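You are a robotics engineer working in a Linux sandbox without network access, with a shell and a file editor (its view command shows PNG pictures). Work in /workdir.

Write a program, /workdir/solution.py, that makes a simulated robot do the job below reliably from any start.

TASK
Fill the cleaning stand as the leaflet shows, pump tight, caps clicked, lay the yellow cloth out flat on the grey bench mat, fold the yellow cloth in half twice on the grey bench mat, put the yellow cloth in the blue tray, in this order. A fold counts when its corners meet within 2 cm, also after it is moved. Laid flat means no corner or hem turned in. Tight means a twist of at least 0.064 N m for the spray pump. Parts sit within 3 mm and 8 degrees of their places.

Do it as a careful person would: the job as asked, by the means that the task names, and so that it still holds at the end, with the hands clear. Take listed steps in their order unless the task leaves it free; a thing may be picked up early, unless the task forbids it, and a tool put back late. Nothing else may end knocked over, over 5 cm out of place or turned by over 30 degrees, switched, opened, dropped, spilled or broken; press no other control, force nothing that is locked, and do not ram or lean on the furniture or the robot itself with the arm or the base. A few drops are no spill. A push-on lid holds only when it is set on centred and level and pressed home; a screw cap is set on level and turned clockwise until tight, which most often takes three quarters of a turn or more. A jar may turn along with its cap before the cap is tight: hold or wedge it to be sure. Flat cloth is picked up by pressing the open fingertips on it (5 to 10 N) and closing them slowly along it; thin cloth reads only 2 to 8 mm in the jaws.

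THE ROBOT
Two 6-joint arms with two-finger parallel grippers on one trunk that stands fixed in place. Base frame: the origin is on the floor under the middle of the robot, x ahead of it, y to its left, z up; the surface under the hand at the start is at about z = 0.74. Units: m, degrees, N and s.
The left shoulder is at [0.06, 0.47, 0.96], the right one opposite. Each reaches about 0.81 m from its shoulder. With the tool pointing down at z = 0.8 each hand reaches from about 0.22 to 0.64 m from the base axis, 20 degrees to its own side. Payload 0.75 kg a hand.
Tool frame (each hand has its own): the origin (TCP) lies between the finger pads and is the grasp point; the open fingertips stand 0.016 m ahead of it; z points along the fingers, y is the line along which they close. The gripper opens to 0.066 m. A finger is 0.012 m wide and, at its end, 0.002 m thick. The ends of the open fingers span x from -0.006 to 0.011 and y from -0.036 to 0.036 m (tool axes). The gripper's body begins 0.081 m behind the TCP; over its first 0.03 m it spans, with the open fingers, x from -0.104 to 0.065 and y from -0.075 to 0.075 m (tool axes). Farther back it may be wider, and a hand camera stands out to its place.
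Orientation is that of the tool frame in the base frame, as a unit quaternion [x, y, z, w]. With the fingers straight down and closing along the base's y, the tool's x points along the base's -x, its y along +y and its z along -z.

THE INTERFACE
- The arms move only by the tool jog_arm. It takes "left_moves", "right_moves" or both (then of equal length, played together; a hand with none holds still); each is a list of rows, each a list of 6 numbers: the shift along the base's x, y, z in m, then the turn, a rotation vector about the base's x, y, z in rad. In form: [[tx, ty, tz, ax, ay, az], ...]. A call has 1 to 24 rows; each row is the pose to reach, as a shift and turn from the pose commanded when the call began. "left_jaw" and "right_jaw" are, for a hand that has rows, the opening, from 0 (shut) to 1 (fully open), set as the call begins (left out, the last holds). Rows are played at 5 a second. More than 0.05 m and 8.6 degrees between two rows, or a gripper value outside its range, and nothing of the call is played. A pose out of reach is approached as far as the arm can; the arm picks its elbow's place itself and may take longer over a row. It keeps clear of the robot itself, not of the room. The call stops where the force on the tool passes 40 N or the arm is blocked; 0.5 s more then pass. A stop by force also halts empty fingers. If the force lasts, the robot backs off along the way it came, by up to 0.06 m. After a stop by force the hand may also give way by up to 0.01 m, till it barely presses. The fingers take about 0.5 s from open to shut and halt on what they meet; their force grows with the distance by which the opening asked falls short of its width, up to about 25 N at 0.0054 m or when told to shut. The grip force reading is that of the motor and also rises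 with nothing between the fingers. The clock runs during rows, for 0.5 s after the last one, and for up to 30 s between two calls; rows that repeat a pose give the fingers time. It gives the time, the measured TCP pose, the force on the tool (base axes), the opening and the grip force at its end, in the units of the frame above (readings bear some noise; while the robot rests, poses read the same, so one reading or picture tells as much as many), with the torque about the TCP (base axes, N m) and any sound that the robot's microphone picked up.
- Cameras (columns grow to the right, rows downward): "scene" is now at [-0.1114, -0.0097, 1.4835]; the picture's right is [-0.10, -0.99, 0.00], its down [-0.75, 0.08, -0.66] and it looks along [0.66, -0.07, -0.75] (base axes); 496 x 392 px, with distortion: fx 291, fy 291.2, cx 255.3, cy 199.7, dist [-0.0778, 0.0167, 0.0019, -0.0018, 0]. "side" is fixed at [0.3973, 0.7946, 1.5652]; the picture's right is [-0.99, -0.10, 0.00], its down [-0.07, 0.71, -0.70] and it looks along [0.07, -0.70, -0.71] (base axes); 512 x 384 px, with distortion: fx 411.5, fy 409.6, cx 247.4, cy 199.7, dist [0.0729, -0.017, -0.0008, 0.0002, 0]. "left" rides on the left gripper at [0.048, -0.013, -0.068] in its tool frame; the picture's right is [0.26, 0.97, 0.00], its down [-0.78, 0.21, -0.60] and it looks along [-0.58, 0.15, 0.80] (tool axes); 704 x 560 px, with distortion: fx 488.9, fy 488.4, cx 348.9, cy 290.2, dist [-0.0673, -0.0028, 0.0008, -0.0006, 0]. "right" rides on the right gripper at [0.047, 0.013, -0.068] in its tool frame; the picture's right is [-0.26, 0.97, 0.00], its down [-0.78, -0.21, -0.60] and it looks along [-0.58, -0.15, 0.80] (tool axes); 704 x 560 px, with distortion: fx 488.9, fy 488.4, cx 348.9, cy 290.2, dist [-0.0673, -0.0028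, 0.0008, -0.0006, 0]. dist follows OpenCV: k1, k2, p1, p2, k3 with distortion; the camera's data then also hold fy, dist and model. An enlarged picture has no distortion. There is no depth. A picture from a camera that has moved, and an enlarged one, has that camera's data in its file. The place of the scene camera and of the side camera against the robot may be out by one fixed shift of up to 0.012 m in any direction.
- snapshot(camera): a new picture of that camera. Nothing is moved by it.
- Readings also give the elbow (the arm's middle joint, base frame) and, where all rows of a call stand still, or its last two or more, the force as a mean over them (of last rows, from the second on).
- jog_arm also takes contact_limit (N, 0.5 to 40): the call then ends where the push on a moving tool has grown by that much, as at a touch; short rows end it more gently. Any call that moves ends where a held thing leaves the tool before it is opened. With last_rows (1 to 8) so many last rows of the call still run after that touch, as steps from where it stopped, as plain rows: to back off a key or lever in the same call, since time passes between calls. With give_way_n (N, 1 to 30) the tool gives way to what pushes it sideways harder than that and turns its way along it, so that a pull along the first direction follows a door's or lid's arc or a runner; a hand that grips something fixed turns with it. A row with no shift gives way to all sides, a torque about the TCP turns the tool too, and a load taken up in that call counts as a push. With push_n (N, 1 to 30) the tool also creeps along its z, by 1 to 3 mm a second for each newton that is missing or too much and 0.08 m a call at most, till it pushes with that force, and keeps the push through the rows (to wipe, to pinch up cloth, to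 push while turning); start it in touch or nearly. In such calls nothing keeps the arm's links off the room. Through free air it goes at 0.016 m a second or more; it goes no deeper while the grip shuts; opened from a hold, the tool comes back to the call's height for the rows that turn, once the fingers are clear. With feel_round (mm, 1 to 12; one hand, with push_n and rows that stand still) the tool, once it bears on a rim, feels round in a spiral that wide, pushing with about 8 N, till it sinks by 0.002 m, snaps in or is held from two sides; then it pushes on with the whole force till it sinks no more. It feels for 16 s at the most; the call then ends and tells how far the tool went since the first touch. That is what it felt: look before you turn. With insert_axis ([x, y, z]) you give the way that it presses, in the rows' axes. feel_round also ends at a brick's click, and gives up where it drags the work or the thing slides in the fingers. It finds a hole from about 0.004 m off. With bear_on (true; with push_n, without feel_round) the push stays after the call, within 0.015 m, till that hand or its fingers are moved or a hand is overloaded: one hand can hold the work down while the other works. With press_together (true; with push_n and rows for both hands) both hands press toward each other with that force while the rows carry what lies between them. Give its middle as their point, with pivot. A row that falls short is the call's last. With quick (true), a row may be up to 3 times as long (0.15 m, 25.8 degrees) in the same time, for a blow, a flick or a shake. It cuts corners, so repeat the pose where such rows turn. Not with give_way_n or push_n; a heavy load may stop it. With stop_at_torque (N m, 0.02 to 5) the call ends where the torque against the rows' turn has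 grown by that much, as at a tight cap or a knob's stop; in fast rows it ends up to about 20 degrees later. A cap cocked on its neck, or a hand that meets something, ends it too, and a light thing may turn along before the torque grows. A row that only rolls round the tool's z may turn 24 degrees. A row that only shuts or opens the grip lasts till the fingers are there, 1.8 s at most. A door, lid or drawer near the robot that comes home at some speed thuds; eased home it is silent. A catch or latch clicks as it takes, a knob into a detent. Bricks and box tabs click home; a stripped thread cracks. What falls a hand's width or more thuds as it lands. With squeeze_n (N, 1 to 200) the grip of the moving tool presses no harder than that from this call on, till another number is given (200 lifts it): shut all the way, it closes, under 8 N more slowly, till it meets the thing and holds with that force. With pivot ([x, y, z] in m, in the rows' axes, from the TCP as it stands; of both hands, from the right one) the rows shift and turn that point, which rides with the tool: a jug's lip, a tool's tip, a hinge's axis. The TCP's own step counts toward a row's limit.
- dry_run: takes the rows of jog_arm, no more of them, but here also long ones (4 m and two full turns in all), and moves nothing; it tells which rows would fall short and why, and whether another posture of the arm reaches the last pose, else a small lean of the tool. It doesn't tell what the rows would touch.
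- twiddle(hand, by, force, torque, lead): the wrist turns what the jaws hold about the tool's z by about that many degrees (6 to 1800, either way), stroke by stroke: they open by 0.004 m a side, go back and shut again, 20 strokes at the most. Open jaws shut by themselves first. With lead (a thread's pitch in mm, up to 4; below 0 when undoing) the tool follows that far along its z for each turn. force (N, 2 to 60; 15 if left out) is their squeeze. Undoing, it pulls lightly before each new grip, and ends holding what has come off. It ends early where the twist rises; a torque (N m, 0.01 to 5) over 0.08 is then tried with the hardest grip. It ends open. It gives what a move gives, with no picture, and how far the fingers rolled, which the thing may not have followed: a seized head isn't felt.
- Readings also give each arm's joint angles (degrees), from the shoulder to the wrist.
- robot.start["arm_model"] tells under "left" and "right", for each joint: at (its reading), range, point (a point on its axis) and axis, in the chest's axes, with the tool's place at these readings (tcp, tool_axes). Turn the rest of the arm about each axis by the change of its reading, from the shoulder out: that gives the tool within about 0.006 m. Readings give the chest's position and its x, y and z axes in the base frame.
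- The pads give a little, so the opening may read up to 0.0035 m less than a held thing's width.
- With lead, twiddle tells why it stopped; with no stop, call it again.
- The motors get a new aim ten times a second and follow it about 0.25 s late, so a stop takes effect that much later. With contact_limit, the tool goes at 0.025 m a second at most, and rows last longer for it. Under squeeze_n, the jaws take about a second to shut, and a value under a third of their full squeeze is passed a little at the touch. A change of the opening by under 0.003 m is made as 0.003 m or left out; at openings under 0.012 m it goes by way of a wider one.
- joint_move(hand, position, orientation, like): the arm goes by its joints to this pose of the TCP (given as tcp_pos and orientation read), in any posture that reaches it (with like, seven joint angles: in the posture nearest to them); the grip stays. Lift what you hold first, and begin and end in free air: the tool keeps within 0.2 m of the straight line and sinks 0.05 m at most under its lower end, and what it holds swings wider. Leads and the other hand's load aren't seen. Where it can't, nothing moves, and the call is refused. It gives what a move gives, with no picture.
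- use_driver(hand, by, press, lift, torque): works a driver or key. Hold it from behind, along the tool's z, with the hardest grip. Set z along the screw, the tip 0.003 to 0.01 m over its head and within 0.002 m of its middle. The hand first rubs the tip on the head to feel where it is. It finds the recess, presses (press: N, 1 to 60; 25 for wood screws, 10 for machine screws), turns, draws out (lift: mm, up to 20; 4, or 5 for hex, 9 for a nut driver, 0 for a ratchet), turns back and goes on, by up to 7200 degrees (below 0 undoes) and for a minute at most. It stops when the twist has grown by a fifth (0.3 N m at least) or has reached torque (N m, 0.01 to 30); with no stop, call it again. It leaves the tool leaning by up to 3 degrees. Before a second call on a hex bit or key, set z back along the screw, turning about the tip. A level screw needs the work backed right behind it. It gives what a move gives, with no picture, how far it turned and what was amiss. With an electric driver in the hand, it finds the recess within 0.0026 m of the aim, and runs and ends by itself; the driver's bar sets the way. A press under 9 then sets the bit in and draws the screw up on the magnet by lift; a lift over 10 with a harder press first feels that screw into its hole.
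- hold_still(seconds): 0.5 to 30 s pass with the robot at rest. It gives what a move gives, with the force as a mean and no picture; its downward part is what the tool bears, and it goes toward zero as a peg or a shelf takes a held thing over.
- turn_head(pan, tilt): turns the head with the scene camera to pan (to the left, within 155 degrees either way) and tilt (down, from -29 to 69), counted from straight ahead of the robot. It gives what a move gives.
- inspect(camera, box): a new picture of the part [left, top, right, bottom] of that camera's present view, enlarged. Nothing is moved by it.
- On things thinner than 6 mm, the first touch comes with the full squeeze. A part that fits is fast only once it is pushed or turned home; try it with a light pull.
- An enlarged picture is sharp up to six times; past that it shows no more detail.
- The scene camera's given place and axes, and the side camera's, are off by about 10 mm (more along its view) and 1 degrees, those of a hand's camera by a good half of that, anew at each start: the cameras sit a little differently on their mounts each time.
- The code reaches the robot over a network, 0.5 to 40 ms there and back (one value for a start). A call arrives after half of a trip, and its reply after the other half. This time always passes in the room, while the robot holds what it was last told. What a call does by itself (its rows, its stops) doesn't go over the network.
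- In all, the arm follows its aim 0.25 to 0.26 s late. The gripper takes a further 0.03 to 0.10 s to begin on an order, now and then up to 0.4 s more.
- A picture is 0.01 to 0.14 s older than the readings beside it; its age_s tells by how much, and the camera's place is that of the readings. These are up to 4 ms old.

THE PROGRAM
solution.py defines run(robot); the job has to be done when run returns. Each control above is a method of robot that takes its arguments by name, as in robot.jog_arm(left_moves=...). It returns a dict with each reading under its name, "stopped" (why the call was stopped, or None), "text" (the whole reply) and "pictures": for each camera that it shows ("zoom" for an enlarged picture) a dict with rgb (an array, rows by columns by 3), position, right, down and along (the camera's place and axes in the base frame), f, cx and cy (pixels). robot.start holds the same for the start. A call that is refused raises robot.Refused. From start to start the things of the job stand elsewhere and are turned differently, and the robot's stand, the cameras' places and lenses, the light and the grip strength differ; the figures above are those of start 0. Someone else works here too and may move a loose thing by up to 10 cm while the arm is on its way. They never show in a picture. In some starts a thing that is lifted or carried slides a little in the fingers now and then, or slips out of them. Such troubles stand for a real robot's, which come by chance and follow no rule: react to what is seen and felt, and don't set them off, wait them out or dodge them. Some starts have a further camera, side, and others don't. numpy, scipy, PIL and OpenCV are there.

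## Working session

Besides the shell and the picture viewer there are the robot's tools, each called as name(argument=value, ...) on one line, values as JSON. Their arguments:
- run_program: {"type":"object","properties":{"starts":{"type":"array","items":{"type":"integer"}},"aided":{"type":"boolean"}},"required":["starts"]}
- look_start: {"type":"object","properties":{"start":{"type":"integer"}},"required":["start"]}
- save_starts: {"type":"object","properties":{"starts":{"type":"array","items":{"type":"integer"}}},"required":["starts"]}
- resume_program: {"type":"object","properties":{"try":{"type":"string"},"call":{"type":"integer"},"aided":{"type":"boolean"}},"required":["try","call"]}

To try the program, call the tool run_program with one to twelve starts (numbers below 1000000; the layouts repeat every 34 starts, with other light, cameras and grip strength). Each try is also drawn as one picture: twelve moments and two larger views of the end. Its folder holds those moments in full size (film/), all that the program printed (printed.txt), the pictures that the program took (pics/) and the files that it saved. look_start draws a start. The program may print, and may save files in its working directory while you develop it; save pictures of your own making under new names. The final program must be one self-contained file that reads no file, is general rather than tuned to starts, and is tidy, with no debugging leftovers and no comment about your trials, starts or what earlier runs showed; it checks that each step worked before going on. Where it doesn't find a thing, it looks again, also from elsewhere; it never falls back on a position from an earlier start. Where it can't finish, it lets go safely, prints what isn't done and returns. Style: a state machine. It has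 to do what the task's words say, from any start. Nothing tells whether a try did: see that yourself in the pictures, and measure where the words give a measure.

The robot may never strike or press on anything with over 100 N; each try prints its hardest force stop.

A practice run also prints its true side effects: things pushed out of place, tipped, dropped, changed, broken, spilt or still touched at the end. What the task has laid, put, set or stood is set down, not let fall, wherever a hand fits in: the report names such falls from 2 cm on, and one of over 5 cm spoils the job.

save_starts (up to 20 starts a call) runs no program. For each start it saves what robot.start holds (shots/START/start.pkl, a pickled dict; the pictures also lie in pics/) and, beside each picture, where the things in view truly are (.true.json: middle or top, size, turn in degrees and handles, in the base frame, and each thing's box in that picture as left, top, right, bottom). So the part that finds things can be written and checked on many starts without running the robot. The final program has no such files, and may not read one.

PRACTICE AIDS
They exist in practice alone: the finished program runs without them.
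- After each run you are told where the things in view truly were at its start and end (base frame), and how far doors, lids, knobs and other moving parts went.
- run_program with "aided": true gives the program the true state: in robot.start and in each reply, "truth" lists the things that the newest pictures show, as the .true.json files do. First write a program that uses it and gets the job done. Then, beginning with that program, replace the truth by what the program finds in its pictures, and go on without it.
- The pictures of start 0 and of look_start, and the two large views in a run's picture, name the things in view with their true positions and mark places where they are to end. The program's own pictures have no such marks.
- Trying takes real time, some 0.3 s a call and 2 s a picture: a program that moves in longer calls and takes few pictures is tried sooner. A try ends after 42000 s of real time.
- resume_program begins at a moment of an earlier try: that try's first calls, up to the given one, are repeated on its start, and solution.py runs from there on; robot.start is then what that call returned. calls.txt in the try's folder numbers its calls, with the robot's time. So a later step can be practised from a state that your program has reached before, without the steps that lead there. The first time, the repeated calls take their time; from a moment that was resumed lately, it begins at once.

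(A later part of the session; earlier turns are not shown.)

```bash
cd /workdir && ls && wc -l parts/* && ls dev
```

```text
dev
out
parts
parts_013
parts_014
pics
runs
shots
solution.py
start0
   210 parts/p00_base.py
    66 parts/p10_kin.py
    80 parts/p20_body.py
   166 parts/p30_calib.py
    62 parts/p31_fingers.py
   201 parts/p40_arm.py
   246 parts/p50_shapes.py
   128 parts/p55_things.py
   192 parts/p60_see.py
   146 parts/p65_bench.py
   143 parts/p70_plan.py
    41 parts/p72_mover.py
   331 parts/p75_stand.py
    88 parts/p80_outline.py
   541 parts/p85_cloth.py
   191 parts/p90_job.py
  2832 total
__pycache__
build.py
dv.py
e1.py
e2.py
e3.py
e4.py
e5.py
e6.py
e7.py
e8.py
e_cloth.py
e_common.py
e_probe.py
fit1.py
fit2.py
harness.py
kin.py
lib0.py
mk.py
mock.py
mont.py
pics.sh
replay.py
sfm.py
t_a.py
t_acc.py
t_bite.py
t_cal.py
t_cl0.py
t_cl1.py
t_col.py
t_cor.py
t_cplan.py
t_crease.py
t_design.py
t_det.py
t_exp.py
t_f.py
t_f2.py
t_fing.py
t_fing2.py
t_grip.py
t_k.py
t_lay.py
t_lf.py
t_log.py
t_oor.py
t_out.py
t_p2.py
t_p3.py
t_plan.py
t_prof.py
t_prof2.py
t_prof3.py
t_prof4.py
t_q.py
t_r8.py
t_sp.py
t_surv.py
t_tau.py
t_tw.py
t_tz.py
t_x.py
t_y.py
t_z.py
tab.py
```

```bash
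cd /workdir && cat parts/p75_stand.py
```

```text
# ---------------------------------------------------------------- filling the stand

CLICK_FORCES = (9, 15, 21, 27, 33, 39)
COLLAR_GRIP, COLLAR_SQUEEZE = (0.0645, 0.014, 0.002), 16
STROKE_STEP, TURN_BETWEEN_LOOKS = 8 * DEG, 300 * DEG
THREAD_TRAVEL, BOTTLE_PLAY = 0.0045, 0.006
TIGHT_TWIST, TWIST_READINGS = 0.145, 5
NUDGES = np.array([[0, 0, 0], [0, 0, 0], [1, 1, 0], [-1, -1, 0], [1, -1, 0], [-1, 1, 0]]) * MM


def seat_of(name, base):
    return base.pose * Pose(np.r_[HOLES.get(name, (0, 0))[:2], MOUNTS[name][1]] * MM, np.eye(3))


def entry_of(name):
    return (MOUNTS[name][2] - MOUNTS[name][1]) * MM


def wobble(shift, rise, tilt):
    return twists(np.diag([shift, shift, rise]), np.eye(3)[:2] * tilt)


class Fitter(Mover):
    """Picks the parts up and mounts them."""

    def __init__(self, bench):
        super().__init__(bench)
        self.hand, self.load, self.origin = "left", None, None
        self.twists = []

    @property
    def arm(self):
        return self.cell.arms[self.hand]

    def use(self, hand):
        self.park(set(HANDS) - {hand})
        self.hand = hand

    def glide(self, *legs):
        """Go straight from pose to pose; each leg is a pose and the length of the rows that lead to it."""
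        starts = [self.arm.pose] + [pose for pose, _ in legs]
        self.cell.follow({self.hand: [pose for start, (end, step) in zip(starts, legs)
                                      for pose in straight(self.hand, start, end, step)]})

    def plan(self, name):
        """The next transfer of a part, and whether it leads to the part's seat."""
        start, end = self.bench.things[name].pose, seat_of(name, self.bench.things[MOUNTS[name][0]])
        end = Pose(end.p, np.eye(3))
        direct = self.planner.transfer(name, start, end, entry_of(name))
        if direct and direct.cost < 90:
            return direct, True
        relay = self.planner.relay(name, start, end, entry_of(name))
        if not direct and not relay:
            raise Trouble(f"no grip on the {name} is within reach")
        return (relay, False) if relay and (not direct or relay.cost < direct.cost) else (direct, True)

    def hover_over(self, grip, tool, gap):
        """Go near a part with open fingers, and look whether and exactly where it is; returns the tool pose to suit."""
        name = grip.name
        thing = self.bench.things[name]
        before = thing.pose
        self.travel({self.hand: tool * HOVER}, grip.opening(gap))
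        views, others = [self.cell.view(self.hand)], self.bench.others(name)
        found = Thing(thing.shape, before)
        if name in self.bench.mounted:
            edges = fit_edges(found, views, wobble(1.5 * MM, 1.5 * MM, 2 * DEG), others)
        else:
            edges = home_in(found, views, others)
        note("  hover", name, edges, before.offset_to(found.pose)[:3] * 1e3)
        if edges < (0.35 if name in self.bench.mounted else 0.52):
            self.bench.forget(name)
            raise Trouble(f"the {name} is not where it was")
        thing.pose = found.pose
        tool = (found.pose * before.inverse() * tool if is_lying(thing)
                else tool.shifted(found.point(grip.height) - before.world(UP * grip.height)))
        if self.bench.arm_room(self.hand, tool, self.arm.width, [name, MOUNTS[name][0]][:1 + (MOUNTS[name][0] in PARTS)]) < -MM:
            raise Trouble(f"the {name} needs another grip")
        return tool

    def reach_round(self, grip, tool):
        """Bring the open fingers round a part."""
        self.glide((tool.toward(tool * HOVER, 0.25), 0.025), (tool, 0.008))
        note("  at", self.arm.pose.offset_to(tool)[:3] * 1e3)
        if length(self.arm.pose.p - tool.p) > 0.007:
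            raise Trouble(f"the fingers did not get round the {grip.name}")

    def close_on(self, grip, squeeze):
        opening = self.arm.width
        self.cell.grip({self.hand: 0}, 2, squeeze_n=squeeze)
        note("  width", self.arm.width * 1e3, grip.width * 1e3)
        if not 0.65 * grip.width < self.arm.width < grip.width + 0.004:
            self.let_go(opening)
            raise Trouble(f"the fingers did not close on the {grip.name}")

    def pick(self, transfer):
        grip = transfer.grip
        self.use(transfer.hand)
        self.reach_round(grip, self.hover_over(grip, transfer.pick.tool, transfer.pick.gap))
        self.close_on(grip, grip.part.squeeze)
        part = self.bench.things.pop(grip.name)
        axis = self.arm.pose.R.T @ part.pose.R[:, 2] * [1, 0, 1]
        middle = self.arm.pose.local(part.point(grip.height)) * [1, 0, 1]
        grip.held = Pose(middle - unit(axis) * grip.height, turn_between(grip.held.R[:, 2], axis) @ grip.held.R)
        self.load, self.origin = grip, self.arm.pose
        self.glide((self.arm.pose.shifted(UP * 0.03), 0.012))
        self.check_hold()

    def check_hold(self):
        grip = self.load
        if self.arm.width < grip.width * 0.4:
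            self.load = None
            raise Trouble(f"the {grip.name} has slipped out of the fingers")

    def carry(self, goal):
        self.travel({self.hand: goal}, load=self.load)
        self.check_hold()

    def let_go(self, width):
        """Open the fingers and draw them back."""
        self.cell.grip({self.hand: width}, squeeze_n=200)
        self.load = None
        clear = self.arm.pose * HOVER
        self.glide((self.arm.pose.toward(clear, 0.3), 0.01), (clear, 0.025))
        if not self.arm.anchored:
            self.cell.anchor(self.hand, clear)

    def set_down(self, tool, place):
        """Put the load down at a place on the bench, with the tool about at that pose."""
        grip = self.load
        self.carry(tool.shifted(UP * 0.028))
        self.refit_load([self.cell.view(self.hand)])
        self.glide((self.tool_for(place).shifted(-UP * 0.002), 0.007))
        self.let_go(grip.opening(0.012))
        self.bench.things[grip.name] = Thing(grip.part.shape, place)
        if home_in(self.bench.things[grip.name], [self.cell.view(self.hand)], self.bench.others(grip.name)) < 0.45:
            self.bench.forget(grip.name)
            raise Trouble(f"the {grip.name} did not stay where it was put")

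    def put_back(self):
        """Put the load, if there is one, down where it was taken; if that has failed before, right below the hand."""
        grip, origin = self.load, self.origin
        if grip:
            self.origin = None
            if origin:
                self.carry(origin.shifted(UP * 0.028))
                self.glide((origin, 0.007))
            else:
                drop = (self.arm.pose * grip.held).world(grip.part.skin)[:, 2].min() - TABLE
                path = straight(self.hand, self.arm.pose, self.arm.pose.shifted(-UP * drop), 0.007)
                self.cell.play({self.hand: self.arm.aims_along(path)}, contact_limit=20)
            self.let_go(grip.opening(0.012))

    def tool_for(self, place):
        """The tool pose, turned as little as may be, that holds the load's axis on that of the place."""
        held, tool = self.load.held, self.arm.pose
        R = turn_between(tool.R @ held.R[:, 2], place.R[:, 2]) @ tool.R
        return Pose(place.p - R @ held.p, R)

    def refit_load(self, views):
        """Find how the part sits in the fingers now."""
        grip, held, tool, others = self.load, self.load.held, self.arm.pose, self.bench.others()
        thing, pivot = Thing(grip.part.shape, tool * held), tool.R @ held.R[:, 2] * grip.height
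        x, y, z = tool.R.T
        freedom = twists([x * 1.5 * MM, y * 0.5 * MM, z * 1.5 * MM], [y * 2.5 * DEG, x * 0.7 * DEG, z * 0.7 * DEG], pivot)
        edges = fit_edges(thing, views, freedom, others)
        if edges < 0.6:
            other = Thing(thing.shape, tool * held)
            for step in (2.0, 1.0):
                steps = np.arange(-6, 7)[:, None] * step
                take_best(other, views, grid_of(twists(steps * x * MM), twists(steps * z * MM),
                                                twists(turns=steps * y * 2 * DEG, about=pivot)), others, step * MM)
            edges, thing = max((edges, thing), (fit_edges(other, views, freedom, others) - 0.03, other), key=lambda pair: pair[0])
        note("  in hand", edges, (tool.inverse() * thing.pose).p * 1e3 - held.p * 1e3,
             angle_between(thing.pose.R[:, 2], tool.R @ held.R[:, 2]) / DEG)
        grip.held = tool.inverse() * thing.pose

    def sight_seat(self):
        """Look at the held part and its seat together; returns the seat as the hand's camera has it."""
        bench, name = self.bench, self.load.name
        base_name = MOUNTS[name][0]
        base = bench.things[base_name]
        rim = seat_of(name, base).p + UP * entry_of(name)
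        views = [self.cell.view(self.hand), self.cell.view("scene", rim + UP * 0.02, 0.07)]
        others = bench.others(base_name) + [Thing(PARTS[name].shape, self.arm.pose * self.load.held)]
        if base_name != "stand":
            note("  base", fit_edges(base, views, wobble(0.7 * MM, 0.5 * MM, 1 * DEG), others))
        near = Thing(base.shape, base.pose)
        e1 = fit_edges(near, views[:1], twists(np.diag([1.5, 1.5, 0.5]) * MM), others)
        far = Thing(base.shape, near.pose)
        e2 = fit_edges(far, views[1:], twists(views[1].pose.R.T[:2] * 2 * MM), others)
        note("  sight", e1, e2, (near.pose.p - base.pose.p) * 1e3, (far.pose.p - near.pose.p) * 1e3)
        views[1].pose = views[1].pose.shifted(near.pose.p - far.pose.p)
        self.refit_load(views)
        return seat_of(name, near)

    def insert(self):
        """Lower the load into its seat; where it lands on the rim, lift it, look and try again."""
        entry = entry_of(self.load.name)
        caught = max(entry - 0.008, 0)
        self.cell.heard = ""
        for nudge in NUDGES:
            seat = self.sight_seat()
            goal = self.tool_for(Pose(seat.p + nudge, np.eye(3)))
            self.glide((goal.shifted(UP * (entry + 0.006)), 0.008), (goal.shifted(UP * caught), 0.004))
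            note("  caught", goal.shifted(UP * caught).offset_to(self.arm.pose)[:3] * 1e3)
            if self.arm.pose.p[2] < goal.p[2] + caught + 0.005:
                self.glide((goal.shifted(-UP * 0.0015), 0.005))
                note("  in", goal.offset_to(self.arm.pose)[:3] * 1e3)
                if self.arm.pose.p[2] < goal.p[2] + 0.005:
                    return seat
            self.glide((goal.shifted(UP * (entry + 0.012)), 0.008))
            self.check_hold()
        raise Trouble(f"the {self.load.name} does not go into its place")

    def press_home(self, name):
        """Press on the cap with the shut fingertips, harder and harder, till it clicks; returns whether it did."""
        cap, R = self.bench.things[name], self.arm.pose.R
        tips = np.concatenate(finger_pieces(0)[:2]) @ R.T
        weights = np.exp((tips[:, 2].min() - tips[:, 2]) / (0.7 * MM))
        touch = Pose(cap.point(cap.shape.height) - weights @ tips / weights.sum(), R)
        self.travel({self.hand: touch.shifted(UP * 0.025)}, 0)
        self.cell.heard = ""
        self.glide((touch.shifted(UP * 0.008), 0.008), (touch.shifted(-UP * 0.001), 0.003))
        rest = self.arm.aim
        for force in CLICK_FORCES:
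            if "snap" not in self.cell.heard and self.arm.anchored and self.arm.force[2] < 33:
                self.cell.play({self.hand: [rest + self.arm.pushing(-UP * force)] * 2})
                note("  press", force, (self.arm.pose.p - touch.p) * 1e3, self.arm.force)
        self.glide((self.arm.pose.shifted(UP * 0.02), 0.008))
        self.let_go(0.04)
        return "snap" in self.cell.heard

    def sight_mounted(self, name, seat):
        """The part, as the cameras see it on or about its seat, and the share of its edges that show."""
        views = [self.cell.view(self.hand), self.cell.view("scene", seat.p + UP * 0.04, 0.07)]
        thing, others, axis = Thing(PARTS[name].shape, seat), self.bench.others(name), seat.R[:, 2]
        take_best(thing, views, twists(np.outer(np.arange(-8 if name == "spray pump" else -2, 9) * MM, axis)), others)
        edges = fit_edges(thing, views, wobble(1 * MM, 1.5 * MM, 2.5 * DEG), others)
        if edges < 0.55:
            other, leans = Thing(thing.shape, seat), np.arange(-24, 25, 4)[:, None] * DEG
            take_best(other, views, grid_of(twists(np.outer(np.arange(0, 26, 3) * MM, axis)),
                                            *(twists(turns=leans * way, about=axis * 0.012) for way in np.eye(3)[:2])),
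                      others, 2 * MM)
            rival = fit_edges(other, views, wobble(2 * MM, 2 * MM, 3 * DEG), others)
            if rival > edges + 0.08:
                return other, rival
        return thing, edges

    def check_mount(self, name, seat):
        """Look whether the part sits in its place; if it leans or stands proud there, note how."""
        thing, edges = self.sight_mounted(name, seat)
        off = thing.pose.p - seat.p
        note("  mounted", name, edges, off * 1e3, angle_between(thing.pose.R[:, 2], UP) / DEG)
        if edges < 0.4:
            self.bench.forget(name)
            raise Trouble(f"the {name} is not in its place")
        self.bench.things[name] = thing
        if length(off[:2]) > 0.004 or off[2] > 0.005 or angle_between(thing.pose.R[:, 2], UP) > 7 * DEG:
            self.bench.mounted.discard(name)
            raise Trouble(f"the {name} does not sit right")
        if name in HOLES:
            thing.pose.p[2] = seat.p[2]
        self.bench.mounted.add(name)

    def screwing_stroke(self):
        """A grip on the pump's collar from above, and the longest clockwise run of tool poses that is clear."""
        pump, best = self.bench.things["spray pump"], (0, None, None)
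        for lean in (0, 6, 12, 18):
            grip = Grip("spray pump", lean * DEG, *COLLAR_GRIP)
            tools = [Pose(pump.point(grip.height) - UP * grip.height, rot_z(-yaw)) * grip.held.inverse()
                     for yaw in np.arange(0, 2 * np.pi, STROKE_STEP)]
            clear = [all(within_reach("left", pose) and self.bench.arm_room(
                "left", pose, grip.opening(0.014), ["spray pump", "spray bottle"]) > 0.003 for pose in (tool, tool * HOVER))
                for tool in tools]
            for fits, run in itertools.groupby(zip(clear * 2, tools * 2), key=lambda pair: pair[0]):
                run = [tool for _, tool in run]
                if fits and len(run) - lean > best[0]:
                    best = len(run) - lean, grip, run
        if not best[1]:
            raise Trouble("the hand has no room to turn the pump")
        return best[1:]

    def wedging(self, aim, force):
        """The joint aim, with the wrist led aside so that one finger jams the bottle in its hole with that force."""
        side = unit(at_height(forward(self.hand, aim).R[:, 1], 0))
        wrist = jacobian(self.hand, aim)[:3, 3:5]
        lead = np.linalg.lstsq(wrist, side * BOTTLE_PLAY, rcond=None)[0] + COMPLIANCE[3:5] * (force * side @ wrist)
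        return aim + np.r_[0, 0, 0, lead, 0]

    def feels_tight(self):
        """Whether the twist has stayed high over the last readings."""
        return len(self.twists) >= TWIST_READINGS and np.mean(self.twists[-TWIST_READINGS:]) > TIGHT_TWIST

    def twist(self, tools, wedge):
        """Turn the held pump through these poses and read the twist on the way; returns how many it went through."""
        arm, done = self.arm, 0
        aims = arm.aims_along(tools)
        for rows in np.array_split(aims, max(1, len(aims) // 6)):
            if self.cell.play({self.hand: [self.wedging(aim, wedge) for aim in rows]}) or arm.width < 0.015:
                raise Trouble("the pump has slipped in the fingers")
            done += len(rows)
            self.twists.append(-arm.torque @ forward(self.hand, arm.q).R[:, 2])
            note("  twisted", done, "%.2f" % self.twists[-1], tools[done - 1].offset_to(arm.pose)[:3] * 1e3, arm.force, arm.width)
            probe("twist")
            if self.feels_tight():
                break
        self.cell.play({self.hand: [aims[done - 1]]})
        return done

    def tighten(self, wedge):
        """Screw the pump on, stroke by stroke, till it feels tight or it is time to look at it."""
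        self.use("left")
        grip, tools = self.screwing_stroke()
        first = self.hover_over(grip, tools[0], 0.014)
        tools = [tool.shifted(first.p - tools[0].p) for tool in tools]
        turned = 0
        while True:
            self.reach_round(grip, tools[0])
            self.close_on(grip, COLLAR_SQUEEZE)
            done = self.twist(tools, wedge)
            turned += done * STROKE_STEP
            if self.feels_tight() or turned > TURN_BETWEEN_LOOKS:
                return self.let_go(grip.opening(0.014))
            self.cell.grip({self.hand: grip.opening(0.014)})
            self.cell.follow({self.hand: [tool.toward(tool * HOVER, 0.2) for tool in tools[done - 1::-1]]})

    def screwed_down(self):
        """How far the pump has gone down the bottle's neck."""
        seat = seat_of("spray pump", self.bench.things["spray bottle"])
        self.check_mount("spray pump", seat)
        return seat.p[2] - self.bench.things["spray pump"].pose.p[2]
```

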